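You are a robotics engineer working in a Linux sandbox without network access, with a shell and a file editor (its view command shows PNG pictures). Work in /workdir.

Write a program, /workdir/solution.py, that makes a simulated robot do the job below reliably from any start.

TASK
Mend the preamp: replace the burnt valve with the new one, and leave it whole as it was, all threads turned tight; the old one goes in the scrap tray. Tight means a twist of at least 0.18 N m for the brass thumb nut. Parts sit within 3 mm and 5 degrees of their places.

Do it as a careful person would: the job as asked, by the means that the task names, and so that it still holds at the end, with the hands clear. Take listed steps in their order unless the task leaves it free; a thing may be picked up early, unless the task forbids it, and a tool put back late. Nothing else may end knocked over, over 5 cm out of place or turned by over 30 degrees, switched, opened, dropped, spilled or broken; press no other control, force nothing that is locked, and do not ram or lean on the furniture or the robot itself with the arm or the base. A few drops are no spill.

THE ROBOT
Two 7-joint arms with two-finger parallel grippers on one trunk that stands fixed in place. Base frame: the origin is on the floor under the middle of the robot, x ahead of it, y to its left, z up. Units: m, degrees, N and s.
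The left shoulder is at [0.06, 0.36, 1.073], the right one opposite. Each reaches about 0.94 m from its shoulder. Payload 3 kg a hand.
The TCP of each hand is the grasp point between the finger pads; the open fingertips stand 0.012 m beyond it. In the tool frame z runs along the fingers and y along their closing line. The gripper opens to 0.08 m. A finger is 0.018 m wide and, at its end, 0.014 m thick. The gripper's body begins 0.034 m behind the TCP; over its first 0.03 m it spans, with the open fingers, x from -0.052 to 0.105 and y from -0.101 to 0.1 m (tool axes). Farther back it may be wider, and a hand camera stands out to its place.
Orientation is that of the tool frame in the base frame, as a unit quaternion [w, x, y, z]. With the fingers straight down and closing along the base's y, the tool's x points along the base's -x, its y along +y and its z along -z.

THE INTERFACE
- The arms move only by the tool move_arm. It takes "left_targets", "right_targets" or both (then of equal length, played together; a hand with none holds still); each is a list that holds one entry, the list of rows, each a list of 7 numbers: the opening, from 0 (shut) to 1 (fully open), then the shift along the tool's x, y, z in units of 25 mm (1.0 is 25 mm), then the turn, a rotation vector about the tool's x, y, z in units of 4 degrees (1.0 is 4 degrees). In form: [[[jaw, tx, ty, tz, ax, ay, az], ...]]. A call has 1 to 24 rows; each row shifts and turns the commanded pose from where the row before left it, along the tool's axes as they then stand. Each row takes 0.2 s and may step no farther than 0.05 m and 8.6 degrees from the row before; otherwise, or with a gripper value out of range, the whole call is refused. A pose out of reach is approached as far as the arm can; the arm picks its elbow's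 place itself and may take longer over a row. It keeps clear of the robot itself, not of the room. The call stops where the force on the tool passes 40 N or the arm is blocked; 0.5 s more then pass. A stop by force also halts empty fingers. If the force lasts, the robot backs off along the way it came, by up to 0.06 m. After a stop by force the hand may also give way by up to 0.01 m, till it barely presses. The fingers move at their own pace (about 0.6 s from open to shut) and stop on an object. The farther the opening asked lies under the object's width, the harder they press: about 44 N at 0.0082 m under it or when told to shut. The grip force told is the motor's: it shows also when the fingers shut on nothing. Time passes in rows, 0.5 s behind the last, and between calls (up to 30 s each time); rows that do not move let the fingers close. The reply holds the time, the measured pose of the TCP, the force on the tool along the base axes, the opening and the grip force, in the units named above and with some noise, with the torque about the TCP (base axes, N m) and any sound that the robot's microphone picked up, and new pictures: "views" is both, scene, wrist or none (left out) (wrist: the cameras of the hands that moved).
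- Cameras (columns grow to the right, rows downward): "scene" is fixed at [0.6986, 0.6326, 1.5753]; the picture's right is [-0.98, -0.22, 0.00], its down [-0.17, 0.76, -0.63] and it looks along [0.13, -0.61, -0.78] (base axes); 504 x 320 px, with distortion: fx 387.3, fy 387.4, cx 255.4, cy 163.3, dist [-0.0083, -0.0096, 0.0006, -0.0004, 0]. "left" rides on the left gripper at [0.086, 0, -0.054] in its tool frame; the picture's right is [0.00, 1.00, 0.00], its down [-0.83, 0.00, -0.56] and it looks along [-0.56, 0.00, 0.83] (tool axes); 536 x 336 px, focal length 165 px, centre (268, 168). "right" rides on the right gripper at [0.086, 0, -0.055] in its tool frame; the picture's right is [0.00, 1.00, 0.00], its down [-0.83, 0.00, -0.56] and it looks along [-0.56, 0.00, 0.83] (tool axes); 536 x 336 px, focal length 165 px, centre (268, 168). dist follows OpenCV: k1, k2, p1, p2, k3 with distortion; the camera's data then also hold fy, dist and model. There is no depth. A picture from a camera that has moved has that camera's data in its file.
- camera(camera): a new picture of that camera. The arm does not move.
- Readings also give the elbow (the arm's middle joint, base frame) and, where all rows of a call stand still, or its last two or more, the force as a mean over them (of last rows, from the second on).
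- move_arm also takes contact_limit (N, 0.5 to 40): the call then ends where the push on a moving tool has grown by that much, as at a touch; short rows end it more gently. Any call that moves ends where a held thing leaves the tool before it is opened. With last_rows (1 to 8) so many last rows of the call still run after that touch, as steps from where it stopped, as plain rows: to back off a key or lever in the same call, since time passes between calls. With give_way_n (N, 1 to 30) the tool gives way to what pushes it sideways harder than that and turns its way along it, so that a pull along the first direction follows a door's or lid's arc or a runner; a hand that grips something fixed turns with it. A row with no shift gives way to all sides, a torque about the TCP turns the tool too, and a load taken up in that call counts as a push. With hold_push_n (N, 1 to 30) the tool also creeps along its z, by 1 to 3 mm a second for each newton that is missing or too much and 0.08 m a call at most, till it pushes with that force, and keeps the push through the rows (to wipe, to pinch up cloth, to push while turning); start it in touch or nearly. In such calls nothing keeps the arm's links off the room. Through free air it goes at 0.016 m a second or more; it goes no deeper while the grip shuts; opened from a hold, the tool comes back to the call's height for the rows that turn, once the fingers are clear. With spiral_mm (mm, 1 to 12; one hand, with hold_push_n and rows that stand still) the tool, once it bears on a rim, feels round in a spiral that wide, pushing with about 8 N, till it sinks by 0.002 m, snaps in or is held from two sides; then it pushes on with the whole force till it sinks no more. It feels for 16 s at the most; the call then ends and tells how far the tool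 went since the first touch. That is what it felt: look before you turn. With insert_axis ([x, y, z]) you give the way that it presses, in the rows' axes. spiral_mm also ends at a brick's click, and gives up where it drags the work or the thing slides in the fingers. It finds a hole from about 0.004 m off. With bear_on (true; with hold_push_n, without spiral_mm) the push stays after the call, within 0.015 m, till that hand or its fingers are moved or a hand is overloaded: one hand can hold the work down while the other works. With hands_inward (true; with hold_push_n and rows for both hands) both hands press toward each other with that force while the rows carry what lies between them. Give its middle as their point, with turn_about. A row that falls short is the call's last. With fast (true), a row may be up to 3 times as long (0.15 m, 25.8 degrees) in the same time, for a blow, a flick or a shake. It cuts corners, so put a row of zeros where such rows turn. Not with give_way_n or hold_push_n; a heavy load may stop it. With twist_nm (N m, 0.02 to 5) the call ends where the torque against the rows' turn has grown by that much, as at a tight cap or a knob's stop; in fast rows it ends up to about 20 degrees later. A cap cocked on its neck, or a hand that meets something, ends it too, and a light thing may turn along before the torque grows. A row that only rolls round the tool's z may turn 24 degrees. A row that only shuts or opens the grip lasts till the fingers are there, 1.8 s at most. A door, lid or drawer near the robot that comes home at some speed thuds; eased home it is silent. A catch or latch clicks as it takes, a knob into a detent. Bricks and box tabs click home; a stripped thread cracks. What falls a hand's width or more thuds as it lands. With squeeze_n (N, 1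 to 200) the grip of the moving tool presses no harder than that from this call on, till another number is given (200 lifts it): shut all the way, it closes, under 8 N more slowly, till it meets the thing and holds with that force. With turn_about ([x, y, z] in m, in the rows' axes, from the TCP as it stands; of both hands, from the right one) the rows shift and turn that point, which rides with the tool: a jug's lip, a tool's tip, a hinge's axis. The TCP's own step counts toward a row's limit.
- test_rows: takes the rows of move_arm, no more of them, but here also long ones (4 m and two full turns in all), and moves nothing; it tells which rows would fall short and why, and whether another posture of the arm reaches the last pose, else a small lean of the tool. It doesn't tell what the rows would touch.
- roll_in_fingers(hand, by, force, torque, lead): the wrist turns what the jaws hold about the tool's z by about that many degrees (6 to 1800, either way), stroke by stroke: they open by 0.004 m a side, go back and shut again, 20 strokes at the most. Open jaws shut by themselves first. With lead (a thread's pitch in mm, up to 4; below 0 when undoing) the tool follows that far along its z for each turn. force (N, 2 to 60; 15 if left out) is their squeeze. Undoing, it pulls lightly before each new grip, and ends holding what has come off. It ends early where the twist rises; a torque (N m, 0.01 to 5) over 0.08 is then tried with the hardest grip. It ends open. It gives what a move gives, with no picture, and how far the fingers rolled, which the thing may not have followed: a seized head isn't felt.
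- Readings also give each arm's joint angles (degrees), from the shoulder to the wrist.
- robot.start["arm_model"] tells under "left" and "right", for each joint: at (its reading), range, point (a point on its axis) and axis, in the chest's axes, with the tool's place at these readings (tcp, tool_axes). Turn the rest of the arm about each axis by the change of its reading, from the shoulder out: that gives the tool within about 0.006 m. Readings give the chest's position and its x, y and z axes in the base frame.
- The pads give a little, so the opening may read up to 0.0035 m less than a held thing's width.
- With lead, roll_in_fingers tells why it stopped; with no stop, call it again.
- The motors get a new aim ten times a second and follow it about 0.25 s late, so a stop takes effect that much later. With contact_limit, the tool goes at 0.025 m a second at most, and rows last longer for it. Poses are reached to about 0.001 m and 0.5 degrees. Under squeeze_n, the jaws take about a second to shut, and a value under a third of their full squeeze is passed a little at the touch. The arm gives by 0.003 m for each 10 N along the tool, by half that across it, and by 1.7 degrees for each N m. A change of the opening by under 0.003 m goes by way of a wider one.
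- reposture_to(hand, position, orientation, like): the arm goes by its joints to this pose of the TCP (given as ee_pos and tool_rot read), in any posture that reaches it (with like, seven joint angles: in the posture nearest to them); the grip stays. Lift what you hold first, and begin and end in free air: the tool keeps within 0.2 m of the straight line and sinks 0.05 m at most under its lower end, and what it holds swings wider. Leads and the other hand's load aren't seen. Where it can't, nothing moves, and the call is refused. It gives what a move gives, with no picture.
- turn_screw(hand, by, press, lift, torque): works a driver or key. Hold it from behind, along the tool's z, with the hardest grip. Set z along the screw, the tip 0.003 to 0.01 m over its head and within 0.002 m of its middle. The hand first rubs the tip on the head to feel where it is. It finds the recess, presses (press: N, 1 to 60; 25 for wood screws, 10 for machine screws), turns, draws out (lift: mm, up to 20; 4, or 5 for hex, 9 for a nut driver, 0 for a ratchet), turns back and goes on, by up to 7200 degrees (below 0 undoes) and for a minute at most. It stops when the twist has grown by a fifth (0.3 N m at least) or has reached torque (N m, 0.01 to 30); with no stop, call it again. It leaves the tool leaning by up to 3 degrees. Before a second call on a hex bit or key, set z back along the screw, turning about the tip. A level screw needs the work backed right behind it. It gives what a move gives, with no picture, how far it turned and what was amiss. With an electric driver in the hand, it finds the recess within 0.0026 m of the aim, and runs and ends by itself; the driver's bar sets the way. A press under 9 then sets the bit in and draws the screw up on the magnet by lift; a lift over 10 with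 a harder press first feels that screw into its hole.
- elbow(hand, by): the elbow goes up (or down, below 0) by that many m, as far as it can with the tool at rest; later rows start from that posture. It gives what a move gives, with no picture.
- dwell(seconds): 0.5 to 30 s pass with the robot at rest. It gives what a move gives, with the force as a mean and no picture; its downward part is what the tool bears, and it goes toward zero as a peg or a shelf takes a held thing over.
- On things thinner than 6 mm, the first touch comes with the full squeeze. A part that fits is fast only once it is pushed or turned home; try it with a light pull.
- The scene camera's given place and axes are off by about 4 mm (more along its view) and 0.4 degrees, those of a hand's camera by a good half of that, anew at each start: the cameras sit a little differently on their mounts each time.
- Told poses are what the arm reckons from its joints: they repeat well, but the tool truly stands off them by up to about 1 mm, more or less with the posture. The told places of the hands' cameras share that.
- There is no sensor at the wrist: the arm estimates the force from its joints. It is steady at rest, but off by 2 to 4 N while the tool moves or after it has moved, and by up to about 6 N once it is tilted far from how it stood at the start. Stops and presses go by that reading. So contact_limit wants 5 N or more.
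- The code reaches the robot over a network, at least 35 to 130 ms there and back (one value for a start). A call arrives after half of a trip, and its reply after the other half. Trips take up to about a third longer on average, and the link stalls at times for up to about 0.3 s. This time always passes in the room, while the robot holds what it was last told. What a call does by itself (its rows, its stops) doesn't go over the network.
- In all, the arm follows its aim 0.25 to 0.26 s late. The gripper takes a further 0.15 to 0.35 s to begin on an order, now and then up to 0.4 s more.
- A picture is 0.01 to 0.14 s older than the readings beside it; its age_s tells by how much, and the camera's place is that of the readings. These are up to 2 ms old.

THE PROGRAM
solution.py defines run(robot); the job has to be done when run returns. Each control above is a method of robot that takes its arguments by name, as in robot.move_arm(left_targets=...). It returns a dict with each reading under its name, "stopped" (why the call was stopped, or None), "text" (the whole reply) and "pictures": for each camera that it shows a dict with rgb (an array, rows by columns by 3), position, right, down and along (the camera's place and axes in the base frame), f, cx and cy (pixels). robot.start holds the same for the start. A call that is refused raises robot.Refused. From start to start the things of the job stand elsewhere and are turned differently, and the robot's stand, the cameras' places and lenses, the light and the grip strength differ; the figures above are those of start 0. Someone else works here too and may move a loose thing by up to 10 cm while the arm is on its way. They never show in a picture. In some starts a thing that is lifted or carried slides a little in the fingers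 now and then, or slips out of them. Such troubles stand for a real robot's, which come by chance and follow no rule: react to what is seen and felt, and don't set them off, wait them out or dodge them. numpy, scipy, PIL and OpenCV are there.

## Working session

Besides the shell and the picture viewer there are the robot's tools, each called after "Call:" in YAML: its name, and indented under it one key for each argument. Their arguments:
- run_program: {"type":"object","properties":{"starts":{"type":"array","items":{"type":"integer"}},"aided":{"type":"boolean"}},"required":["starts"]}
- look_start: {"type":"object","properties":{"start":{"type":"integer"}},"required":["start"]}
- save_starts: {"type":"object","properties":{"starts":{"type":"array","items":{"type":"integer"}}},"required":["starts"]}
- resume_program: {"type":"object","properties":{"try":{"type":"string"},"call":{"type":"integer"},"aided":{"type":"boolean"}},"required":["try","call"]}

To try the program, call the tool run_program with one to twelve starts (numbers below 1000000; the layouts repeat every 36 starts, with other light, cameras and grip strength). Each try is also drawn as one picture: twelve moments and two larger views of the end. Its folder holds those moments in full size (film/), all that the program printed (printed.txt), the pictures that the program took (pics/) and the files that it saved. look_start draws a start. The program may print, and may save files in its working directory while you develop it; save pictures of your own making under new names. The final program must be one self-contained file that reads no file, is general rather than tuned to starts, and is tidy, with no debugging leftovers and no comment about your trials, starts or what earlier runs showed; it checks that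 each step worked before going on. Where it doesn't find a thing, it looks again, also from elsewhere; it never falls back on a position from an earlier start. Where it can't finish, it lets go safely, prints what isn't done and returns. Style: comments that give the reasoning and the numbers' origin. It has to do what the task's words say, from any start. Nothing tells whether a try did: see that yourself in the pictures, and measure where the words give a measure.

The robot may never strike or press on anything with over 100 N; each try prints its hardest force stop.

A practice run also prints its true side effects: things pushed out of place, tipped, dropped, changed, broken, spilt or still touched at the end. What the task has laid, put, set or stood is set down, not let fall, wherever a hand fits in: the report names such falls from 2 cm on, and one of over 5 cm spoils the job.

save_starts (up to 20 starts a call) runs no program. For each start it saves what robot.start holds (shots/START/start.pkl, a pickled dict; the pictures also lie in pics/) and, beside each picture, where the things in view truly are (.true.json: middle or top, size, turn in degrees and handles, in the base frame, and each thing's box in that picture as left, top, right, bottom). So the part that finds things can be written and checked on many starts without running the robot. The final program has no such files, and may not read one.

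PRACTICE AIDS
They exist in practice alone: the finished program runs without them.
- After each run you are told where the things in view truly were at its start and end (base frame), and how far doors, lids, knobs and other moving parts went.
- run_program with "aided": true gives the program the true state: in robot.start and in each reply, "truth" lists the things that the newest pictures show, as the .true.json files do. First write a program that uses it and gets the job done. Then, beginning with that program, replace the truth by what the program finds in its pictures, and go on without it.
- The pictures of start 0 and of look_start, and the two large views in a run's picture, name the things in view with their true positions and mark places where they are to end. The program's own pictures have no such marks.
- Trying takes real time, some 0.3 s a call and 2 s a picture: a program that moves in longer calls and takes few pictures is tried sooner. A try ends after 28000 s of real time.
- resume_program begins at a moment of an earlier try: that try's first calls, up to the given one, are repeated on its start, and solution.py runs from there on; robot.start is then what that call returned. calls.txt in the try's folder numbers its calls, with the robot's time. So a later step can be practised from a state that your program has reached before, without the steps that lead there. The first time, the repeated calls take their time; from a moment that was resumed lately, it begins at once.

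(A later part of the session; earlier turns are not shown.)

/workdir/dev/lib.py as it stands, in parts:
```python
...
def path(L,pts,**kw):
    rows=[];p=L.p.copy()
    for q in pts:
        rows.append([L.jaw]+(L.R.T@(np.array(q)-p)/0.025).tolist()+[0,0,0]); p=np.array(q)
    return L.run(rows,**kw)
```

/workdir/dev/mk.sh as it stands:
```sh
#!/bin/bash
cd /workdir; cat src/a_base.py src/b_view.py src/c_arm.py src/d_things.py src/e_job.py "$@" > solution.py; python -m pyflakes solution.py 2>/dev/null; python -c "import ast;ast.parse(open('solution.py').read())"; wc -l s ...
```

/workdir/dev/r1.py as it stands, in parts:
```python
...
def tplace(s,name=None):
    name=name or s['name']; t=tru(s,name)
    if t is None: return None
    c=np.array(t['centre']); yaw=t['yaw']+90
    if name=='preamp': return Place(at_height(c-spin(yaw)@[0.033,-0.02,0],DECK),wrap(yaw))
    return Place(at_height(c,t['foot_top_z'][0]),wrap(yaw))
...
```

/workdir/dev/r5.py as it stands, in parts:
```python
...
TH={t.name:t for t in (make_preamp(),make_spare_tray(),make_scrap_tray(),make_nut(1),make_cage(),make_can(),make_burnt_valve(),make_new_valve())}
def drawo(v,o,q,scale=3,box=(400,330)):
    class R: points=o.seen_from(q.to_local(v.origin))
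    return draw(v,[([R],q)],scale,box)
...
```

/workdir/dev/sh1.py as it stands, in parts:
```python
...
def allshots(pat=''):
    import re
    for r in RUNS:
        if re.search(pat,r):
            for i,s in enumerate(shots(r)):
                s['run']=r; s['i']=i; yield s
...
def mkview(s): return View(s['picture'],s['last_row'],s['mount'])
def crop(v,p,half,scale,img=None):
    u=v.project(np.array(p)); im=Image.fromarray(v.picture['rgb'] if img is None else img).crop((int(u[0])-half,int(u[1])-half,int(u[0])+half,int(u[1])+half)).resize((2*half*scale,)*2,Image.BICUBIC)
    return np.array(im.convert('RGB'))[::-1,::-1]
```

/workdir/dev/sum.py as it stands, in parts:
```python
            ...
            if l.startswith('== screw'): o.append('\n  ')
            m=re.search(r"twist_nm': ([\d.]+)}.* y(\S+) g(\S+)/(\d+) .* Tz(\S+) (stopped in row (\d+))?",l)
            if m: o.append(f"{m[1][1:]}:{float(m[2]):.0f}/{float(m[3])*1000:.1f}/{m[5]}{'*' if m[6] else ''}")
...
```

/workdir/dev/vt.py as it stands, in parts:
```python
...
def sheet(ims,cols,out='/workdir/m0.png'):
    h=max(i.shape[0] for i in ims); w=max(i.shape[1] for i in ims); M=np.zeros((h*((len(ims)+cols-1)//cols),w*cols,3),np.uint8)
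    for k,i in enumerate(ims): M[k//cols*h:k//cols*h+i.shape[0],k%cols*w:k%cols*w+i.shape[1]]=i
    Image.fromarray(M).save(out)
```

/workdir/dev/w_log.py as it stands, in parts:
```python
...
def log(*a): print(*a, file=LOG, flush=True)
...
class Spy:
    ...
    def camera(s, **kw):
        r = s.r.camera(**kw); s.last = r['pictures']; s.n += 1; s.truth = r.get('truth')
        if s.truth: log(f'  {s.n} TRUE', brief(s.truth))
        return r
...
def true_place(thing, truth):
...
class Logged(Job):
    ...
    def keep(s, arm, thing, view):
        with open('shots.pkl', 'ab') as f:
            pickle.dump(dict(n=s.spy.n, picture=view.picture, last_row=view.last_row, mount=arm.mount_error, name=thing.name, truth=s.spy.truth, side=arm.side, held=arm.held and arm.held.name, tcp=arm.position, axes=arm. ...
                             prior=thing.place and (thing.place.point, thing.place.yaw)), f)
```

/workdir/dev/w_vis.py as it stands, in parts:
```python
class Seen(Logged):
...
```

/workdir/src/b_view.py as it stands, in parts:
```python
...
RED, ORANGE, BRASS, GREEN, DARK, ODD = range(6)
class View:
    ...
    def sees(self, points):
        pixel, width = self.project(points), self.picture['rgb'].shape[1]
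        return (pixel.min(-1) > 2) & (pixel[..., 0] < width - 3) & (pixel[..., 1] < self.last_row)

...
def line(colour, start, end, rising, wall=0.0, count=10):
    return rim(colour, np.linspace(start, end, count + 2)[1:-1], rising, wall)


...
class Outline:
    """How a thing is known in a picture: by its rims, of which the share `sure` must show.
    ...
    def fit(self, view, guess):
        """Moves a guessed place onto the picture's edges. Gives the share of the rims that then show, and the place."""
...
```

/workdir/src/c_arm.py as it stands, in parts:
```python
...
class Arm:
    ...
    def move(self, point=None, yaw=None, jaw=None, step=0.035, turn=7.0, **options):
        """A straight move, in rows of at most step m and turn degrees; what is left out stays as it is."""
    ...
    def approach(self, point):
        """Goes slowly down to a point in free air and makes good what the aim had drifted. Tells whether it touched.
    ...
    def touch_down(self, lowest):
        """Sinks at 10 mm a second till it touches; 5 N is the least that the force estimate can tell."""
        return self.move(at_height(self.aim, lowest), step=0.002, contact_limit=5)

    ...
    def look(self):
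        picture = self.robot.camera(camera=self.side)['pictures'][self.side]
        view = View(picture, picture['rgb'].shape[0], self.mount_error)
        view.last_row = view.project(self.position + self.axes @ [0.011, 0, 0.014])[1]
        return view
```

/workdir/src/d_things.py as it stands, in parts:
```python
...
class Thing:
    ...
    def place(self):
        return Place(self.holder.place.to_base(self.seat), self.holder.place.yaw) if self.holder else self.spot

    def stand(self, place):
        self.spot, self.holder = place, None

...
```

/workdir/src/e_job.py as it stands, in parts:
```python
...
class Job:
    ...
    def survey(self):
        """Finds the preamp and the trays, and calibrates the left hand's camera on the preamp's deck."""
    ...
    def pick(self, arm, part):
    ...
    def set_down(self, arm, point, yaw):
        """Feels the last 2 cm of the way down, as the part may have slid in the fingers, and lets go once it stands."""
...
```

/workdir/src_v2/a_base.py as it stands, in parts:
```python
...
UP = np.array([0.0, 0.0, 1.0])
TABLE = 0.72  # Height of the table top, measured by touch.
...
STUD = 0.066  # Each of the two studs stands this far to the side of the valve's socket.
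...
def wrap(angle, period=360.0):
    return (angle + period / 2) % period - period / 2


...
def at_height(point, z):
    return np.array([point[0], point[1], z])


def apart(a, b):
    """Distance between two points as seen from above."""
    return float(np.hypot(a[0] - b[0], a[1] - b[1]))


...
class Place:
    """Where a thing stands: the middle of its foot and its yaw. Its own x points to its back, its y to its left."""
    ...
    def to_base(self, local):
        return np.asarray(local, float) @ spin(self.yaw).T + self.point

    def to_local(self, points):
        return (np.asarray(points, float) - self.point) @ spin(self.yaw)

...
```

View /workdir/m0.png

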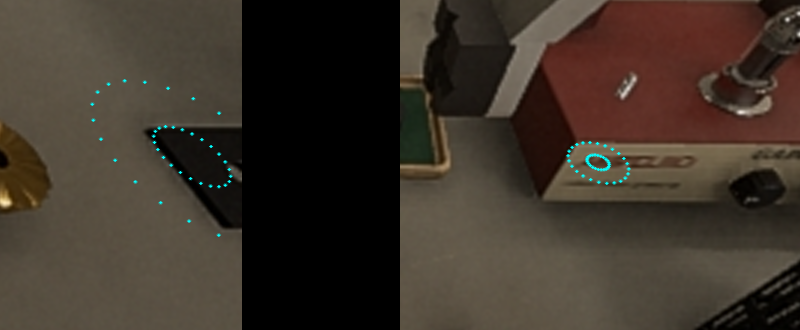

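```bash
cd /workdir; grep -H -E "DROP|MOVED|slipped" runs/*/printed.txt | cut -c6-230; ls -d runs/0[12]* | sed 's/runs.//' | tr '\n' ' '; python - <<'E'
import sys; sys.path.insert(0,'/workdir/dev')
from r5 import *
ims=[]
for s in allshots('031'):
    if s['n'] in (337,340,343,346,349,352,355) or s['n']>330:
        print(s['n'],s['name'],s['tcp'],s['held'])
        ims.append(s['picture']['rgb'][::-1,::-1])
sheet([i for i in ims[::2]][:4],2)
E
```

```text
018_start1/printed.txt:back 25.8 MOVED new valve [0.797 0.349 0.894] [0.797 0.349 0.75 ] 0 -102.0 None
018_start2/printed.txt:back 23.9 MOVED new valve [0.818 0.354 0.894] [0.819 0.355 0.75 ] 0 -107.0 None
018_start3/printed.txt:back 28.6 MOVED new valve [0.805 0.346 0.893] [0.805 0.347 0.75 ] 0 -103.0 None
018_start4/printed.txt:back 25.1 MOVED new valve [0.803 0.363 0.894] [0.803 0.363 0.75 ] 0 -124.0 None
018_start5/printed.txt:back 22.9 MOVED new valve [0.796 0.331 0.894] [0.796 0.331 0.75 ] 0 -67.0 None
018_start6/printed.txt:back 26.6 MOVED new valve [0.822 0.365 0.894] [0.823 0.364 0.75 ] 0 -59.0 None
018_start7/printed.txt:back 23.1 MOVED new valve [0.805 0.33  0.895] [0.805 0.331 0.75 ] 0 -114.0 None
018_start8/printed.txt:back 25.5 MOVED new valve [0.818 0.359 0.894] [0.819 0.359 0.75 ] 0 -97.0 None
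021_start14/printed.txt:screw on the right nut: the brass thumb nut slipped out of the fingers
021_start17/printed.txt:take off the right nut: the brass thumb nut slipped out of the fingers
021_start17/printed.txt:MOVED preamp [0.7635 0.1179 0.776 ] -> [0.7594 0.1209 0.776 ] t384.3
021_start19/printed.txt:MOVED preamp [0.7738 0.1118 0.776 ] -> [0.766 0.113 0.776] t208.7
021_start19/printed.txt:MOVED preamp [0.766 0.113 0.776] -> [0.7537 0.1186 0.776 ] t440.5
021_start20/printed.txt:MOVED preamp [0.7733 0.1021 0.776 ] -> [0.7669 0.1028 0.776 ] t196.5
021_start20/printed.txt:MOVED preamp [0.7669 0.1028 0.776 ] -> [0.755 0.107 0.776] t454.1
021_start22/printed.txt:MOVED brass thumb nut [0.6199 0.375  0.72  ] -> [0.608 0.358 0.72 ] t707.6
021_start22/printed.txt:MOVED brass thumb nut [0.608 0.358 0.72 ] -> [0.573 0.307 0.72 ] t708.4
021_start33/printed.txt:take off the cage: the valve cage slipped out of the fingers
023_start14/printed.txt:    raise Setback(f'the {part.name} slipped out of the fingers')
023_start14/printed.txt:<run_path>.Setback: the brass thumb nut slipped out of the fingers
029_start41/printed.txt:MOVED valve cage [0.6204 0.1248 0.72  ] -> [0.669  0.1777 0.72  ] n180 wanted=True true [0.668 0.177 0.72 ]
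029_start43/printed.txt:MOVED scrap tray [ 0.8235 -0.1894  0.72  ] -> [ 0.85   -0.1781  0.72  ] n143 wanted=True true [ 0.824 -0.186  0.72 ]
029_start43/printed.txt:MOVED scrap tray [ 0.85   -0.1781  0.72  ] -> [ 0.8173 -0.1685  0.72  ] n145 wanted=True true [ 0.824 -0.186  0.72 ]
029_start43/printed.txt:MOVED scrap tray [ 0.8173 -0.1685  0.72  ] -> [ 0.8279 -0.1888  0.72  ] n147 wanted=True true [ 0.824 -0.186  0.72 ]
029_start44/printed.txt:Setback in "screw on the right nut": the brass thumb nut slipped out of the fingers.
029_start44/printed.txt:DROP brass thumb nut n 268 hand [0.7447 0.0683 0.8678] thumbnut[0.777,0.199,0.787]y-97.0t0 thumbnut[0.741,0.072,0.793]y-60.0t0
029_start86/printed.txt:Setback in "take off the right nut": the brass thumb nut slipped out of the fingers.
029_start86/printed.txt:DROP brass thumb nut n 95 hand [0.796  0.0492 0.8792] thumbnut[0.621,0.276,0.728]y24.0t0 thumbnut[0.778,0.01,0.784]y-34.0t180
031_start86/printed.txt:Setback in "right": the brass thumb nut slipped out of the fingers.
031_start86/printed.txt:DROP brass thumb nut n 29 hand [0.7769 0.0069 0.8148] thumbnut[0.621,0.276,0.728]y24.0t0 thumbnut[0.774,0.013,0.784]y-30.0t180
031_start86/printed.txt:Setback in "right": the brass thumb nut slipped out of the fingers.
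031_start86/printed.txt:DROP brass thumb nut n 145 hand [0.7855 0.0793 0.8791] thumbnut[0.621,0.276,0.728]y24.0t0 thumbnut[0.832,0.078,0.787]y-117.0t49
031_start86/printed.txt:MOVED brass thumb nut [0.7854 0.0794 0.776 ] -> [0.842  0.3208 0.72  ] n175 wanted=True true [0.832 0.078 0.72 ]
031_start86/printed.txt:MOVED brass thumb nut [0.8408 0.3203 0.72  ] -> [0.8195 0.3891 0.72  ] n217 wanted=True true [0.621 0.276 0.72 ]
031_start86/printed.txt:DROP brass thumb nut n 265 hand [ 0.6096 -0.2259  0.9104] thumbnut[0.621,0.276,0.728]y24.0t0 thumbnut[0.832,0.078,0.786]y-117.0t50
010_start0 011_start0 012_start0 013_start0 014_start0 015_start0 016_start0 017_start0 018_start1 018_start2 018_start3 018_start4 018_start5 018_start6 018_start7 018_start8 019_start0 020_start0 020_start12 020_start13 020_start15 020_start16 021_start14 021_start17 021_start18 021_start19 021_start20 021_start22 021_start3 021_start33 022_start3 023_start14 023_start19 023_start20 024_start14 024_start17 024_start18 024_start19 024_start20 024_start22 024_start3 025_start18 026_start14 026_start33 026_start50 027_start18 027_start50 028_start50 028_start69 029_start39 029_start40 029_start41 029_start42 029_start43 029_start44 029_start69 029_start86 337 preamp [0.7517 0.1718 0.8325] brass thumb nut
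337 preamp [0.7517 0.1718 0.8325] brass thumb nut
339 preamp [0.7518 0.1722 0.8474] brass thumb nut
339 preamp [0.7518 0.1722 0.8474] brass thumb nut
346 preamp [0.7971 0.0478 0.833 ] brass thumb nut
346 preamp [0.7971 0.0478 0.833 ] brass thumb nut
348 preamp [0.7969 0.0474 0.8474] brass thumb nut
348 preamp [0.7969 0.0474 0.8474] brass thumb nut
```

View /workdir/m0.png

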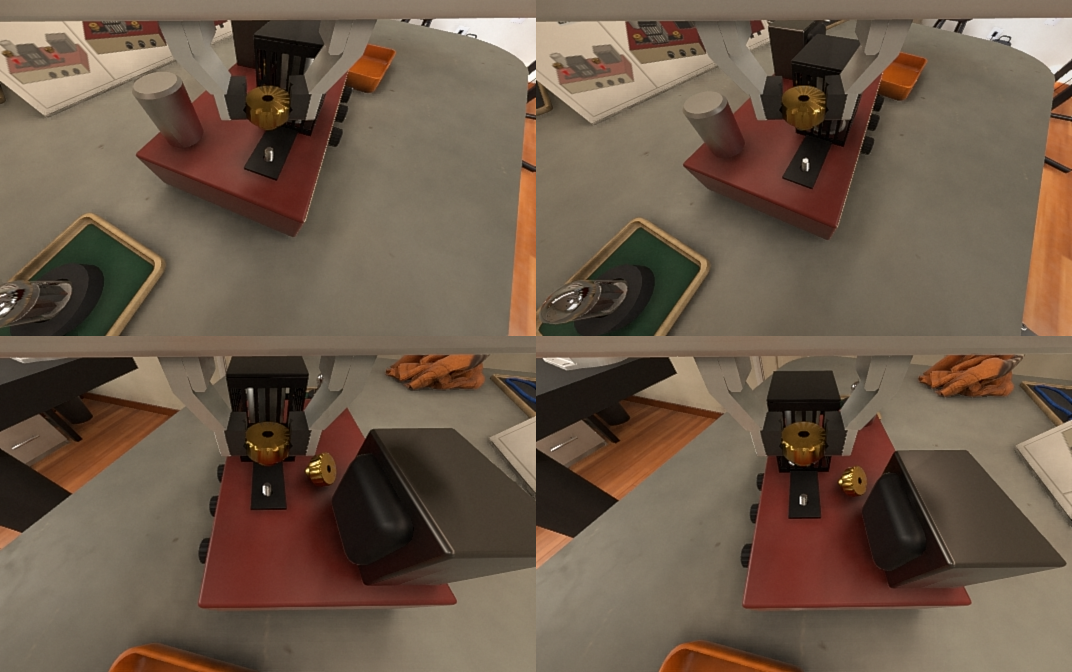

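```bash
cd /workdir; cat > dev/r10.py <<'E'
import sys; sys.path.insert(0,'/workdir/dev')
from r5 import *
ims=[]
S=[s for s in allshots('031') if s['n']>330][::2]
def stud(side):
    rims=[line(DARK,(x,-side*.018,.002),(x,side*.016,.002),(-np.sign(x),0,0),.002) for x in (-.014,.014)]
    rims+=[line(DARK,(-.014,side*.016,.002),(.014,side*.016,.002),(0,-side,0),.002)]
    return rims
for s in S:
    v=mkview(s); P=tplace(s,'preamp'); C=tplace(s,'valve cage'); side=np.sign(P.to_local(s['tcp'])[1])
    q=Place(P.to_base((0,side*STUD,0)),P.yaw)
    o=Outline(stud(side),.003,.6,[0]); sc,f=o.fit(v,q); print(s['n'],sc,(f.point-q.point)*1000,f.yaw-q.yaw,'cage',P.to_local(C.point)*1000,wrap(C.yaw-P.yaw,180))
    ims.append(drawo(v,o,q,5,(300,330)))
    ims.append(crop(v,q.point,33,5,(np.clip(v.maps[DARK]/1.6,0,1)*255).astype(np.uint8)))
    t=min([t for t in s['truth'] if 'nut' in t['name']],key=lambda t:apart(t['centre'],s['tcp'])); 
    g=Place(s['tcp']-.018*UP); v.last_row=300
    sc,f=TH['brass thumb nut'].outline.fit(v,g); print('   held nut',sc,(f.point-s['tcp'])*1000,'true',(np.array(t['centre'])-s['tcp'])*1000,t['tilt'])
sheet(ims,4)
E
python dev/r10.py
```

```text
337 1.0 [0.5816 0.7175 0.    ] 0.09948399494666305 cage [0.3699 1.454  0.    ] 0.0
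   held nut 0.9444444444444444 [  2.6716  -2.4276 -18.    ] true [ 0.3  0.2 -9.5] 0
339 1.0 [0.5436 0.9627 0.    ] 0.20719488470744452 cage [0.3699 1.454  0.    ] 0.0
   held nut 0.8888888888888888 [  2.912   -2.5872 -18.    ] true [ 0.2  0.8 -9.4] 0
346 1.0 [0.4621 2.7878 0.    ] 0.2636889615255633 cage [0.3699 1.454  0.    ] 0.0
   held nut 0.9166666666666666 [ -0.3221   3.3998 -18.    ] true [-0.1 -0.8 -9. ] 0
348 1.0 [0.3463 2.411  0.    ] 0.25152795374489045 cage [0.3699 1.454  0.    ] 0.0
   held nut 0.8888888888888888 [ -0.4872   3.3725 -18.    ] true [ 0.1 -1.4 -9.4] 0
```

View /workdir/m0.png

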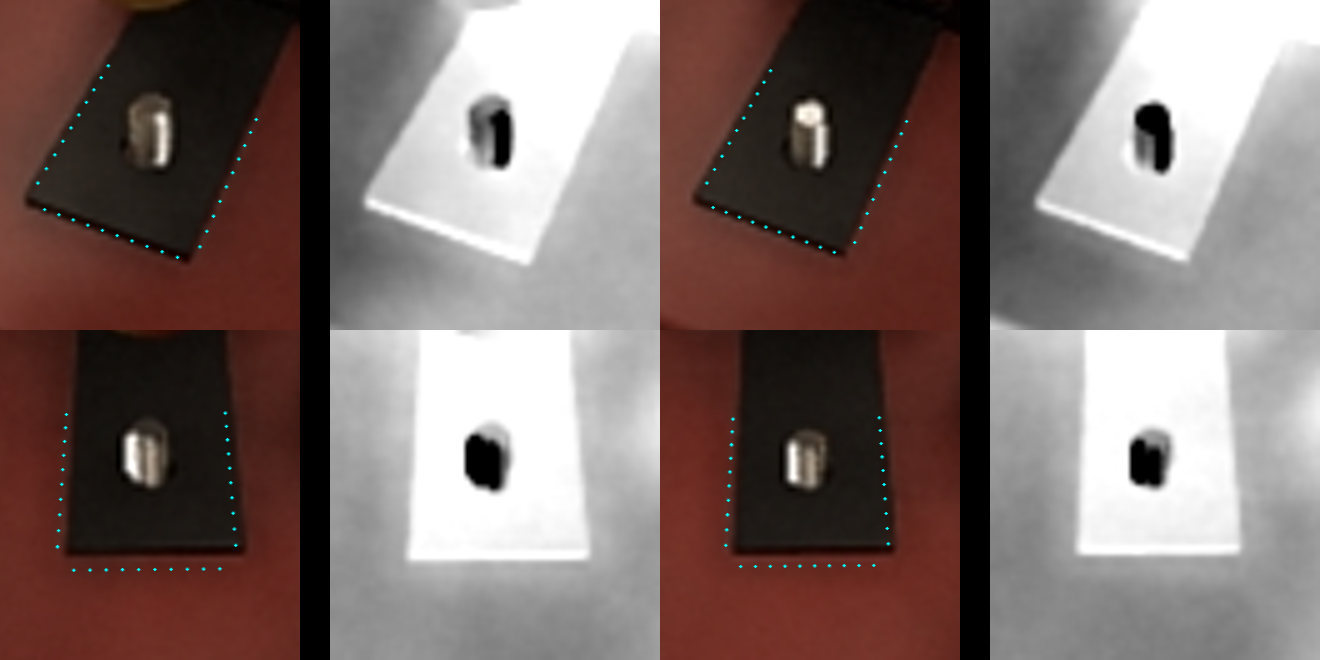

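```bash
cd /workdir; python - <<'E'
import sys; sys.path.insert(0,'/workdir/dev')
from r5 import *
from collections import Counter
C=Counter(); ex={}
for s in allshots(''):
    for t in s['truth'] or []:
        if t.get('tilt',0)>10 and 'knob' not in t['name']: C[(s['run'],t['name'],t['tilt'])]+=1; ex[t['name']]=t
print(C); print(ex)
E
grep -n "==" runs/029_start39/log.txt; grep -n TRUE runs/029_start39/log.txt | sed -n '14,16p' | cut -c1-600
```

```text
Counter({('031_start86', 'brass thumb nut', 50): 78, ('031_start86', 'blue patch plug', 90): 35, ('021_start17', 'brass thumb nut', 180): 20, ('031_start86', 'white patch plug', 90): 19, ('031_start86', 'brass thumb nut', 180): 16, ('029_start43', 'white patch plug', 90): 8, ('029_start43', 'red patch plug', 90): 8, ('030_start86', 'brass thumb nut', 180): 5, ('021_start14', 'white patch plug', 90): 4, ('021_start14', 'red patch plug', 90): 4, ('021_start17', 'white patch plug', 90): 4, ('021_start17', 'red patch plug', 90): 4, ('021_start18', 'white patch plug', 90): 4, ('021_start18', 'red patch plug', 90): 4, ('021_start19', 'white patch plug', 90): 4, ('021_start19', 'red patch plug', 90): 4, ('021_start20', 'white patch plug', 90): 4, ('021_start22', 'white patch plug', 90): 4, ('021_start3', 'white patch plug', 90): 4, ('026_start33', 'white patch plug', 90): 4, ('026_start33', 'blue patch plug', 90): 4, ('029_start40', 'red patch plug', 90): 4, ('029_start40', 'blue patch plug', 90): 4, ('029_start42', 'blue patch plug', 90): 4, ('029_start43', 'blue patch plug', 90): 4, ('029_start44', 'blue patch plug', 90): 4, ('029_start69', 'white patch plug', 90): 4, ('029_start69', 'red patch plug', 90): 4, ('021_start20', 'red patch plug', 90): 3, ('021_start22', 'red patch plug', 90): 3, ('021_start3', 'red patch plug',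 90): 3, ('021_start17', 'blue patch plug', 90): 2, ('021_start18', 'blue patch plug', 90): 2, ('021_start19', 'blue patch plug', 90): 2, ('021_start3', 'blue patch plug', 90): 2, ('024_start14', 'white patch plug', 90): 2, ('024_start19', 'white patch plug', 90): 2, ('024_start20', 'white patch plug', 90): 2, ('025_start18', 'blue patch plug', 90): 2, ('026_start14', 'white patch plug', 90): 2, ('026_start14', 'red patch plug', 90): 2, ('026_start33', 'red patch plug', 90): 2, ('026_start50', 'white patch plug', 90): 2, ('029_start39', 'white patch plug', 90): 2, ('029_start39', 'red patch plug', 90): 2, ('029_start39', 'blue patch plug', 90): 2, ('029_start40', 'white patch plug', 90): 2, ('029_start41', 'white patch plug', 90): 2, ('029_start42', 'white patch plug', 90): 2, ('029_start42', 'red patch plug', 90): 2, ('029_start44', 'white patch plug', 90): 2, ('029_start44', 'red patch plug', 90): 2, ('029_start69', 'blue patch plug', 90): 2, ('021_start17', 'green patch plug', 90): 1, ('021_start18', 'green patch plug', 90): 1, ('021_start19', 'green patch plug', 90): 1, ('021_start20', 'blue patch plug', 90): 1, ('021_start22', 'blue patch plug', 90): 1, ('024_start17', 'white patch plug', 90): 1, ('024_start3', 'white patch plug', 90): 1, ('026_start14', 'blue patch plug', 90): 1, ('026_start50', 'red patch plug', 90): 1, ('026_start50', 'blue patch plug', 90): 1, ('029_start41', 'red patch plug', 90): 1, ('029_start41', 'blue patch plug', 90): 1})
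{'white patch plug': {'name': 'white patch plug', 'centre': [1.116, -0.222, 0.732], 'size': [0.014, 0.014, 0.076], 'yaw': -90.0, 'tilt': 90, 'foot_top_z': [0.725, 0.739]}, 'red patch plug': {'name': 'red patch plug', 'centre': [1.116, -0.298, 0.732], 'size': [0.014, 0.014, 0.076], 'yaw': -90.0, 'tilt': 90, 'foot_top_z': [0.725, 0.739]}, 'brass thumb nut': {'name': 'brass thumb nut', 'centre': [0.832, 0.078, 0.786], 'size': [0.026, 0.026, 0.016], 'yaw': -117.0, 'tilt': 50, 'foot_top_z': [0.768, 0.805]}, 'green patch plug': {'name': 'green patch plug', 'centre': [1.116, -0.336, 0.732], 'size': [0.014, 0.014, 0.076], 'yaw': -90.0, 'tilt': 90, 'foot_top_z': [0.725, 0.739]}, 'blue patch plug': {'name': 'blue patch plug', 'centre': [1.239, 0.399, 0.732], 'size': [0.014, 0.014, 0.076], 'yaw': 0.0, 'tilt': 90, 'foot_top_z': [0.725, 0.739]}}
1:== find the preamp and the trays 0 0
20:== take off the left nut 14 22.4
55:== take off the right nut 47 186.9
91:== take off the cage 80 348.0
110:== take off the shield can 95 370.2
131:== pull the burnt valve 112 394.2
150:== put the burnt valve in the scrap tray 127 416.2
171:== fit the new valve 145 447.8
197:== fit the shield can 161 470.4
219:== fit the cage 177 500.7
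241:== screw on the left nut 193 525.8
308:== screw on the right nut 256 733.7
360:== clear the hands 305 923.2
361:== recover
114:  99 TRUE preamp[0.792,0.096,0.777]y-111.0t0 valvecage[0.62,0.125,0.755]y-90.0t0 newvalve[0.805,0.347,0.75]y-104.0t0 shielcan[0.767,0.127,0.807]y-111.0t0 thumbnut[0.621,0.375,0.728]y-159.0t0 scraptray[0.822,-0.145,0.724]y-91.0tNone valvetray[0.805,0.347,0.729]y-104.0t0 scraptray[0.822,-0.145,0.734]y-91.0t0 preamleafl[1.16,0.107,0.853]y-82.0t0
126:  108 TRUE preamp[0.792,0.096,0.777]y-111.0t0 valvecage[0.62,0.125,0.755]y-90.0t0 newvalve[0.805,0.347,0.75]y-104.0t0 shielcan[0.669,0.449,0.789]y-90.0t0 thumbnut[0.618,0.275,0.728]y23.0t0 thumbnut[0.621,0.375,0.728]y-159.0t0 scraptray[0.822,-0.145,0.724]y-91.0tNone valvetray[0.805,0.347,0.729]y-104.0t0 orangt-shi[1.048,0.572,0.755]yNonetNone
134:  115 TRUE preamp[0.792,0.096,0.777]y-111.0t0 valvecage[0.62,0.125,0.755]y-90.0t0 newvalve[0.805,0.347,0.75]y-104.0t0 shielcan[0.669,0.45,0.749]y-90.0t0 thumbnut[0.621,0.375,0.728]y-159.0t0 burntvalve[0.767,0.127,0.803]y-111.0t0 scraptray[0.822,-0.145,0.724]y-91.0tNone valvetray[0.805,0.347,0.729]y-104.0t0 scraptray[0.822,-0.145,0.734]y-91.0t0 preamleafl[1.16,0.107,0.853]y-82.0t0
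```

```bash
cd /workdir; cat > dev/x8.py <<'E'


def adopt(job):
    """Sets the job's state from the truth (after a resume)."""
    a = job.left; a.move(jaw=min(a.gap + .01, .08)); a.move(at_height(a.aim, .93))
    job.survey(); job.spy.camera(camera='scene'); T = job.spy.truth
    a.move((0.68, 0.13, 1.0), 0); a.look(); T = job.spy.truth + T
    nuts = sorted({tuple(t['centre']) for t in T if 'nut' in t['name']}, key=lambda c: -c[1])
    for th in (*job.nuts, job.cage, job.can, job.burnt):
        th.stand(None); th.engaged = 0
        if th in job.nuts: th.stand(Place(at_height(nuts[job.nuts.index(th)], TABLE)))
        else: th.stand(true_place(th, T))
        log('adopt', th.name, th.place.point)


W = np.array([.65, .57, TABLE])
def run(robot):
    job = Seen(robot); a = job.left
    adopt(job)
    def truth(part):
        a.look(); t = min([t for t in job.spy.truth if t['name'] == part.name], key=lambda t: apart(t['centre'], W))
        print('   ', part.name, t['centre'], 'yaw', t['yaw'], 'tilt', t['tilt']); return t
    def views(part):
        p = at_height(truth(part)['centre'], TABLE)
        a.move(at_height(a.aim, .86))
        for d, yaw in (((0, 0, .1), 90), ((0, 0, .1), 30), ((0, 0, .1), -30), ((0, 0, .1), -90), ((0, 0, .1), -150), ((.06, 0, .1), 0), ((.0, -.06, .19), 0), ((-.06, .03, .19), 0)):
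            a.move(p + d, yaw); job.keep(a, part, a.look())
        return p
    def tip(part, point, yaw, lean0, lean1):
        a.move(at_height(a.aim, .85)); a.move(at_height(point, .85), yaw, part.opening)
        a.lean = lean0; a.move(); t = a.approach(point); a.move(jaw=0); g = a.gap
        a.move(point + .025 * UP, step=.005); a.lean = lean1; a.move()
        a.touch_down(TABLE + .012); z = a.position[2]; a.move(jaw=part.opening); a.move(at_height(a.aim, .82), step=.01); a.lean = 0; a.move()
        print('tip', part.name, lean0, lean1, 'touched', t, 'gap', g, 'released at', round(z - TABLE, 4))
    def fetch(part):
        job.pick(a, part); job.set_down(a, W + part.grip * UP, 90 if part is not job.cage else 90 - a.held_yaw)
    def back(part, spot):
        t = truth(part); part.stand(true_place(part, job.spy.truth))
        if t['tilt'] < 5: job.pick(a, part); job.set_down(a, np.array([*spot, TABLE + part.grip]), 0 if part is not job.cage else -a.held_yaw)
    nut = job.nuts[0]; fetch(nut)
    tip(nut, W + .018 * UP, 90, 0, -50); p = views(nut)
    tip(nut, p + .018 * UP, 90, 0, -42); p = views(nut)
    tip(nut, p + .018 * UP, 90, 10, -50); p = views(nut)
    for _ in range(3):
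        tip(nut, p + .018 * UP, -90, 25, -52) if 0 else tip(nut, p + .018 * UP, 90, 25, -52); t = truth(nut); p = at_height(t['centre'], TABLE)
        if t['tilt'] < 5: break
        views(nut)
    back(nut, (.62, .375))
    for part, spot, h in ((job.can, (.70, .42), .018), (job.burnt, (.64, -.05), .017), (job.new, (.64, -.11), .017), (job.cage, (.62, .125), .035)):
        fetch(part)
        tip(part, W + part.grip * UP, 90, -50, 25); p = views(part)
        tip(part, p + h * UP - (.009 if part is job.cage else .003) * np.array([0, 1, 0]), 90, 25, -52)
        back(part, spot)
E
dev/mk.sh dev/w_log.py dev/w_vis.py dev/x8.py; sed -n '125,129p' runs/029_start39/calls.txt
```

```text
1070 solution.py
125 411.8 s move_arm
126 415.0 s move_arm
127 416.2 s move_arm
128 417.5 s move_arm
129 421.3 s move_arm
```

Call:
resume_program:
  try: "029_start39"
  call: 127
  aided: true

```text
start 39: the program crashed; ended at 512 s after 65 calls; force stops 0; side effects: none; picture: runs/033_start39/film.png
truly, at the start (base frame, m): preamp middle [0.791, 0.095, 0.777], turned -111.0 degrees; valve cage middle [0.767, 0.126, 0.811], turned -111.0 degrees; new valve middle [0.805, 0.347, 0.75], turned -104.0 degrees; valve shield can middle [0.767, 0.126, 0.807], turned -111.0 degrees; brass thumb nut middle [0.79, 0.188, 0.787], turned -111.0 degrees; brass thumb nut middle [0.743, 0.065, 0.787], turned -111.0 degrees; scrap tray top [0.822, -0.145, 0.724], turned -91.0 degrees; preamp gain knob middle [0.717, 0.132, 0.747], turned to 47.0 degrees (shut 0.0, open 300.0); spare valve tray middle [0.805, 0.347, 0.729], turned -104.0 degrees; preamp bass knob middle [0.701, 0.09, 0.747], turned to 65.0 degrees (shut 0.0, open 300.0); preamp level knob middle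 [0.685, 0.048, 0.747], turned to 83.0 degrees (shut 0.0, open 300.0); scrap tray middle [0.822, -0.145, 0.734], turned -91.0 degrees
truly, at the end (base frame, m): preamp middle [0.792, 0.096, 0.777], turned -111.0 degrees; valve cage middle [0.62, 0.125, 0.755], turned -90.0 degrees; new valve middle [0.805, 0.347, 0.75], turned -104.0 degrees; valve shield can middle [0.669, 0.45, 0.749], turned -90.0 degrees; brass thumb nut middle [0.618, 0.275, 0.728], turned 23.0 degrees; brass thumb nut middle [0.648, 0.562, 0.73], turned -114.0 degrees; burnt valve middle [0.619, -0.075, 0.745], turned -90.0 degrees; scrap tray top [0.822, -0.145, 0.724], turned -91.0 degrees; spare valve tray middle [0.805, 0.347, 0.729], turned -104.0 degrees; orange t-shirt middle [1.048, 0.572, 0.755], its own corners (two of the hem, then the upper outer ends) [[1.053, 0.652, 0.722], [1.071, 0.576, 0.721], [0.95, 0.555, 0.721], [1.121, 0.632, 0.723]], the middle of its top edge [0.996, 0.48, 0.722], 17% lying open; preamp gain knob middle [0.718, 0.132, 0.747], turned to 47.0 degrees (shut 0.0, open 300.0)
truly, parts that move: preamp gain knob turns from 0 (shut) to 300 (open) degrees: 47 at the start, 47 to 47 on the way, 47 at the end; preamp bass knob turns from 0 (shut) to 300 (open) degrees: 65 at the start, 65 to 65 on the way, 65 at the end; preamp level knob turns from 0 (shut) to 300 (open) degrees: 83 at the start, 83 to 83 on the way, 83 at the end
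tip brass thumb nut 0 -50 touched False gap 0.0246 released at 0.0184
    brass thumb nut [0.648, 0.562, 0.73] yaw -114.0 tilt 50
Traceback (most recent call last):
  File "solution.py", line 1058, in run
    tip(nut, W + .018 * UP, 90, 0, -50); p = views(nut)
                                             ~~~~~^^^^^
  File "solution.py", line 1044, in views
    a.move(p + d, yaw); job.keep(a, part, a.look())
                                          ~~~~~~^^
  File "solution.py", line 375, in look
    view = View(picture, picture['rgb'].shape[0], self.mount_error)
  File "solution.py", line 81, in __init__
    grey = self.table_colour(rgb)
  File "solution.py", line 97, in table_colour
    found = rgb[pixels[:, 1], pixels[:, 0]] + 1
            ~~~^^^^^^^^^^^^^^^^^^^^^^^^^^^^
IndexError: index 336 is out of bounds for axis 0 with size 336
```

```bash
cd /workdir; cp -r src src_v3; sed -i "s/view = View(picture, picture\['rgb'\].shape\[0\], self.mount_error)/view = View(picture, picture['rgb'].shape[0] - 3, self.mount_error)/" src/c_arm.py; dev/mk.sh dev/w_log.py dev/w_vis.py dev/x8.py
```

```text
1070 solution.py
```

Call:
resume_program:
  try: "029_start39"
  call: 127
  aided: true

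```text
start 39: the program crashed; ended at 1019 s after 397 calls; force stops 0; side effects: valve new broken; picture: runs/034_start39/film.png
truly, at the start (base frame, m): preamp middle [0.791, 0.095, 0.777], turned -111.0 degrees; valve cage middle [0.767, 0.126, 0.811], turned -111.0 degrees; new valve middle [0.805, 0.347, 0.75], turned -104.0 degrees; valve shield can middle [0.767, 0.126, 0.807], turned -111.0 degrees; brass thumb nut middle [0.79, 0.188, 0.787], turned -111.0 degrees; brass thumb nut middle [0.743, 0.065, 0.787], turned -111.0 degrees; scrap tray top [0.822, -0.145, 0.724], turned -91.0 degrees; preamp gain knob middle [0.717, 0.132, 0.747], turned to 47.0 degrees (shut 0.0, open 300.0); spare valve tray middle [0.805, 0.347, 0.729], turned -104.0 degrees; preamp bass knob middle [0.701, 0.09, 0.747], turned to 65.0 degrees (shut 0.0, open 300.0); preamp level knob middle [0.685, 0.048, 0.747], turned to 83.0 degrees (shut 0.0, open 300.0); scrap tray middle [0.822, -0.145, 0.734], turned -91.0 degrees
truly, at the end (base frame, m): preamp middle [0.792, 0.096, 0.777], turned -111.0 degrees; valve cage middle [0.614, 0.101, 0.755], turned -85.0 degrees; new valve middle [-0.972, -9.367, -60.0], turned 134.0 degrees; valve shield can middle [0.659, 0.619, 0.737], turned 179.0 degrees; brass thumb nut middle [0.618, 0.275, 0.728], turned 23.0 degrees; brass thumb nut middle [0.652, 0.546, 0.728], turned 113.0 degrees; burnt valve middle [0.715, 0.59, 0.731], turned -83.0 degrees; scrap tray top [0.822, -0.145, 0.724], turned -91.0 degrees; spare valve tray middle [0.805, 0.347, 0.729], turned -104.0 degrees; orange t-shirt middle [1.048, 0.572, 0.755], its own corners (two of the hem, then the upper outer ends) [[1.053, 0.652,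 0.722], [1.071, 0.576, 0.721], [0.95, 0.555, 0.721], [1.121, 0.632, 0.723]], the middle of its top edge [0.996, 0.48, 0.722], 17% lying open; preamp gain knob middle [0.718, 0.132, 0.747], turned to 47.0 degrees (shut 0.0, open 300.0)
truly, parts that move: preamp gain knob turns from 0 (shut) to 300 (open) degrees: 47 at the start, 47 to 47 on the way, 47 at the end; preamp bass knob turns from 0 (shut) to 300 (open) degrees: 65 at the start, 65 to 65 on the way, 65 at the end; preamp level knob turns from 0 (shut) to 300 (open) degrees: 83 at the start, 83 to 83 on the way, 83 at the end
tip brass thumb nut 0 -50 touched False gap 0.025 released at 0.0187
    brass thumb nut [0.648, 0.563, 0.73] yaw -114.0 tilt 50
tip brass thumb nut 0 -42 touched False gap 0.0234 released at 0.0182
    brass thumb nut [0.648, 0.559, 0.732] yaw 179.0 tilt 90
tip brass thumb nut 10 -50 touched True gap 0.023 released at 0.0198
    brass thumb nut [0.648, 0.55, 0.728] yaw 112.0 tilt 180
tip brass thumb nut 25 -52 touched True gap 0.0 released at 0.031
    brass thumb nut [0.648, 0.55, 0.728] yaw 112.0 tilt 180
    brass thumb nut [0.648, 0.55, 0.728] yaw 112.0 tilt 180
tip brass thumb nut 25 -52 touched True gap 0.0 released at 0.031
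    brass thumb nut [0.648, 0.55, 0.728] yaw 112.0 tilt 180
    brass thumb nut [0.648, 0.55, 0.728] yaw 112.0 tilt 180
tip brass thumb nut 25 -52 touched True gap 0.0 released at 0.031
    brass thumb nut [0.648, 0.549, 0.728] yaw 112.0 tilt 180
    brass thumb nut [0.648, 0.549, 0.728] yaw 112.0 tilt 180
    brass thumb nut [0.648, 0.549, 0.728] yaw 112.0 tilt 180
tip valve shield can -50 25 touched False gap 0.032 released at 0.0154
    valve shield can [0.649, 0.58, 0.749] yaw 56.0 tilt 0
tip valve shield can 25 -52 touched True gap 0.032 released at 0.0351
    valve shield can [0.65, 0.588, 0.741] yaw -16.0 tilt 101
tip burnt valve -50 25 touched False gap 0.0323 released at 0.0275
    burnt valve [0.71, 0.588, 0.731] yaw -82.0 tilt 90
tip burnt valve 25 -52 touched True gap 0.0 released at 0.0349
    burnt valve [0.715, 0.59, 0.731] yaw -83.0 tilt 90
tip new valve -50 25 touched True gap 0.0 released at 0.0154
Traceback (most recent call last):
  File "solution.py", line 1068, in run
    tip(part, W + part.grip * UP, 90, -50, 25); p = views(part)
                                                    ~~~~~^^^^^^
  File "solution.py", line 1041, in views
    p = at_height(truth(part)['centre'], TABLE)
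                  ~~~~~^^^^^^
  File "solution.py", line 1038, in truth
    a.look(); t = min([t for t in job.spy.truth if t['name'] == part.name], key=lambda t: apart(t['centre'], W))
                  ~~~^^^^^^^^^^^^^^^^^^^^^^^^^^^^^^^^^^^^^^^^^^^^^^^^^^^^^^^^^^^^^^^^^^^^^^^^^^^^^^^^^^^^^^^^^^^
ValueError: min() iterable argument is empty
```

```bash
cd /workdir; grep -n "contact_limit': 8" runs/034_start39/log.txt | cut -c1-200 | sed 's/stopped in row/STOP/' | head -20; python - <<'E'
import sys; sys.path.insert(0,'/workdir/dev')
from r5 import *
S=[s for s in allshots('034')]
print([(i,s['name'][-3:]) for i,s in enumerate(S)][::4])
E
```

```text
38:  27 t457 l n6 {'contact_limit': 8} [0.6187 0.3744 0.7367] y30.2 g0.0499/0 F[-1.8, -1.6, -0.7] Tz0.05   d[-2.2 -0.4 -1.3]
39:  28 t458 l n1 {'contact_limit': 8} [0.6221 0.3747 0.7385] y30.2 g0.0499/0 F[-1.4, -1.5, 1.4] Tz-0.06   d[ 1.2 -0.1  0.5]
58:  47 t485 l n23 {'contact_limit': 8} [0.65   0.5706 0.7374] y90.3 g0.0496/0 F[-1.5, -1.3, 0.1] Tz0.03   d[ 0.   0.6 -0.6]
59:  48 t486 l n1 {'contact_limit': 8} [0.6508 0.5693 0.738 ] y89.8 g0.0496/0 F[-3.1, -1.6, -0.4] Tz-0.01   d[ 0.8 -0.7  0. ]
88:  77 t532 l n23 {'contact_limit': 8} [0.6487 0.5635 0.7375] y89.7 g0.0499/0 F[-2.0, -2.6, 0.1] Tz-0.04   d[ 0.7  0.5 -0.5]
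89:  78 t533 l n1 {'contact_limit': 8} [0.648  0.5623 0.7373] y90.1 g0.0499/0 F[-1.5, -2.8, -0.5] Tz-0.04   d[ 0.  -0.7 -0.7]
118:  107 t579 l n23 {'contact_limit': 8} [0.6482 0.5606 0.7468] y89.9 g0.0506/0 F[-1.0, -2.7, 0.7] Tz-0.09 STOP 23 (left hand): the force on the tool changed by as much as was asked; the co
147:  136 t625 l n23 {'contact_limit': 8} [0.648  0.5503 0.7742] y89.9 g0.0499/0 F[-1.0, -2.1, 1.1] Tz-0.08 STOP 17 (left hand): the force on the tool changed by as much as was asked; the co
177:  166 t670 l n23 {'contact_limit': 8} [0.6486 0.5498 0.774 ] y89.6 g0.0499/0 F[-2.4, -0.9, 3.1] Tz-0.24 STOP 18 (left hand): the force on the tool changed by as much as was asked; the co
207:  196 t715 l n23 {'contact_limit': 8} [0.6473 0.5491 0.7744] y89.5 g0.0506/0 F[-1.4, -1.9, 1.9] Tz-0.17 STOP 17 (left hand): the force on the tool changed by as much as was asked; the co
244:  229 t760 l n12 {'contact_limit': 8} [0.6723 0.4497 0.7482] y-0.8 g0.0589/0 F[-1.2, -2.0, -1.3] Tz-0.03   d[-0.4 -1.3 -0.8]
245:  230 t760 l n1 {'contact_limit': 8} [0.6726 0.4505 0.7493] y0.3 g0.0589/0 F[-1.7, -1.1, -0.3] Tz-0.05   d[-0.1 -0.5  0.3]
258:  243 t782 l n21 {'contact_limit': 8} [0.6493 0.5695 0.7483] y90.2 g0.0595/0 F[0.3, -2.4, -0.6] Tz-0.03   d[-0.7 -0.5 -0.7]
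259:  244 t783 l n1 {'contact_limit': 8} [0.6498 0.5703 0.7495] y90.2 g0.0595/0 F[-0.7, -1.5, -2.2] Tz-0.04   d[-0.2  0.3  0.5]
288:  273 t832 l n23 {'contact_limit': 8} [0.6495 0.5776 0.7464] y90.0 g0.0589/0 F[-2.0, -2.5, 2.5] Tz-0.19 STOP 23 (left hand): the force on the tool changed by as much as was asked; the co
305:  288 t858 l n11 {'contact_limit': 8} [ 0.618  -0.0742  0.7457] y0.2 g0.047/0 F[-1.1, -1.1, 0.4] Tz0.0   d[-0.7  0.5 -3.3]
306:  289 t859 l n1 {'contact_limit': 8} [ 0.6187 -0.0753  0.7495] y-0.3 g0.047/0 F[-1.9, -2.8, -0.2] Tz-0.18   d[ 0.  -0.6  0.5]
335:  318 t898 l n21 {'contact_limit': 8} [0.651  0.5706 0.748 ] y89.8 g0.0467/0 F[-2.4, -1.9, -0.4] Tz0.29   d[ 1.   0.6 -1. ]
336:  319 t899 l n1 {'contact_limit': 8} [0.6502 0.5703 0.7491] y90.3 g0.0467/0 F[-2.2, -2.5, -0.8] Tz0.17   d[0.2 0.3 0.1]
365:  348 t946 l n23 {'contact_limit': 8} [0.7102 0.5855 0.7552] y90.3 g0.0474/1 F[-3.6, -2.8, 1.2] Tz-0.17 STOP 21 (left hand): the force on the tool changed by as much as was asked; the co
[(0, 'amp'), (4, 'nut'), (8, 'nut'), (12, 'nut'), (16, 'nut'), (20, 'nut'), (24, 'nut'), (28, 'nut'), (32, 'nut'), (36, 'nut'), (40, 'nut'), (44, 'nut'), (48, 'nut'), (52, 'nut'), (56, 'can'), (60, 'can'), (64, 'lve'), (68, 'lve'), (72, 'ray')]
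```

View /workdir/runs/034_start39/film.png

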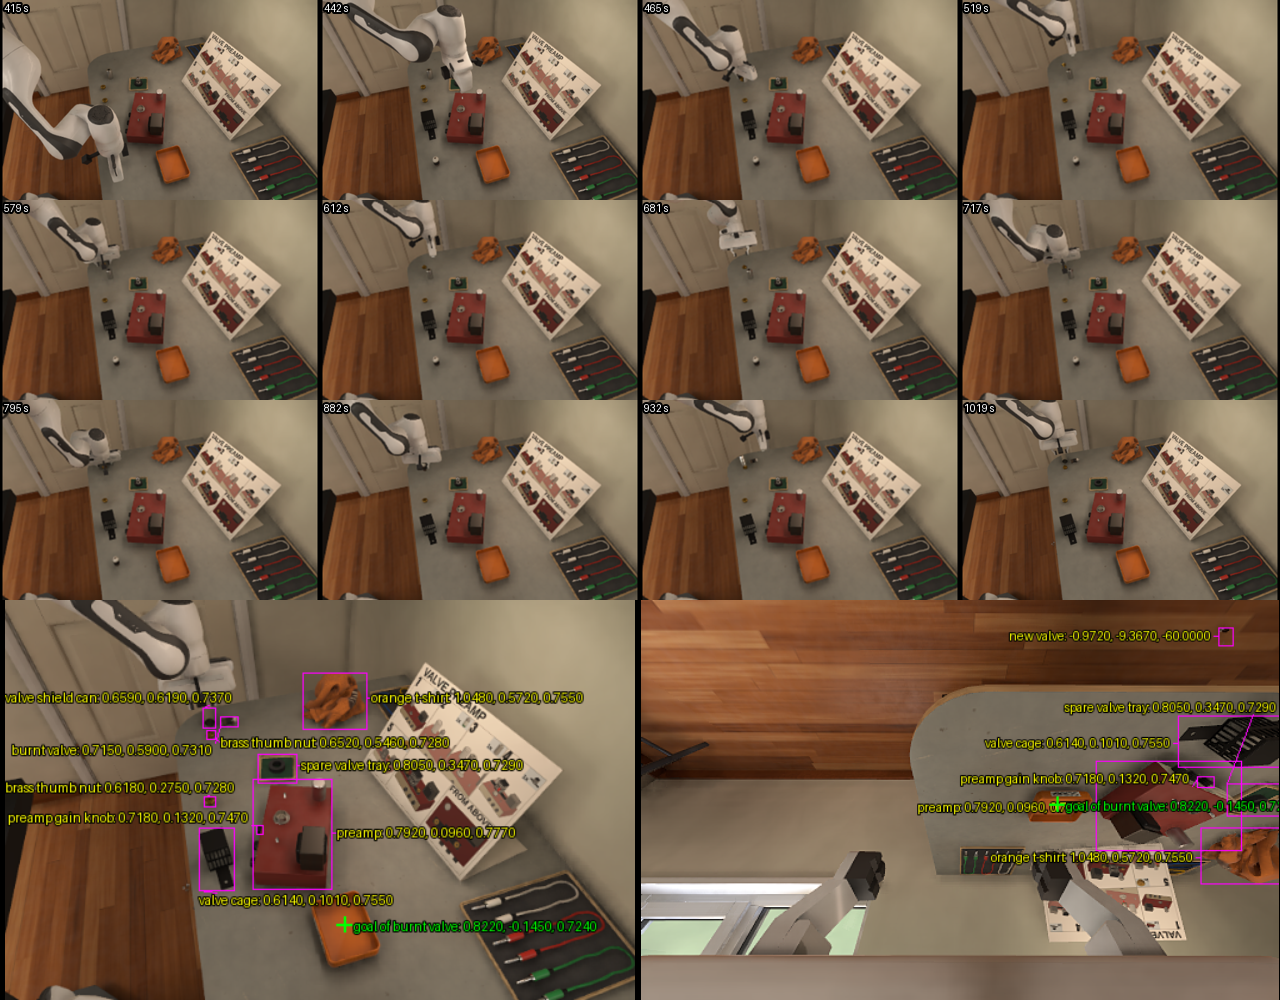

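```bash
cd /workdir; grep -n TRUE runs/034_start39/log.txt | grep -o -E "^[0-9]+: +[0-9]+|valvecage\S+" | paste -s | sed 's/\t\([0-9]*: \)/\n\1/g' | awk 'NF>2 && $3!=p {print; p=$3}'; cat > dev/r11.py <<'E'
import sys; sys.path.insert(0,'/workdir/dev')
from r5 import *
W=np.array([.65,.57,TABLE])
S=[s for s in allshots('034') if s['name']!='preamp' and 'tray' not in s['name']]
ims=[]; seen={}
for s in S:
    for t in s['truth']:
        if t.get('tilt',0)>10 and 'plug' not in t['name'] and 'centre' in t and (t['name']==s['name'] or 'can' in t['name']):
            k=(t['name'],round(t['tilt']/10)); v=mkview(s)
            if not v.sees(np.array(t['centre'])) or s['tcp'][2]<.81: continue
            seen.setdefault(k,[]).append(crop(v,t['centre'],26 if 'nut' in k[0] else 52,6 if 'nut' in k[0] else 3)[::2,::2] if 0 else np.array(Image.fromarray(crop(v,t['centre'],24 if 'nut' in k[0] else 48,4)).resize((156,156),Image.BICUBIC)))
for k,l in seen.items(): print(k,len(l)); ims+=(l+[l[0]*0]*8)[:8]
sheet(ims,8)
E
python dev/r11.py
```

```text
5:  5	valvecage[0.62,0.125,0.755]y-90.0t0
301:  285	valvecage[0.618,0.055,0.755]y-90.0t0
344:  327	valvecage[0.614,0.101,0.755]y-85.0t0
('brass thumb nut', 5) 8
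('brass thumb nut', 9) 8
('brass thumb nut', 18) 32
('valve shield can', 2) 6
('burnt valve', 9) 8
```

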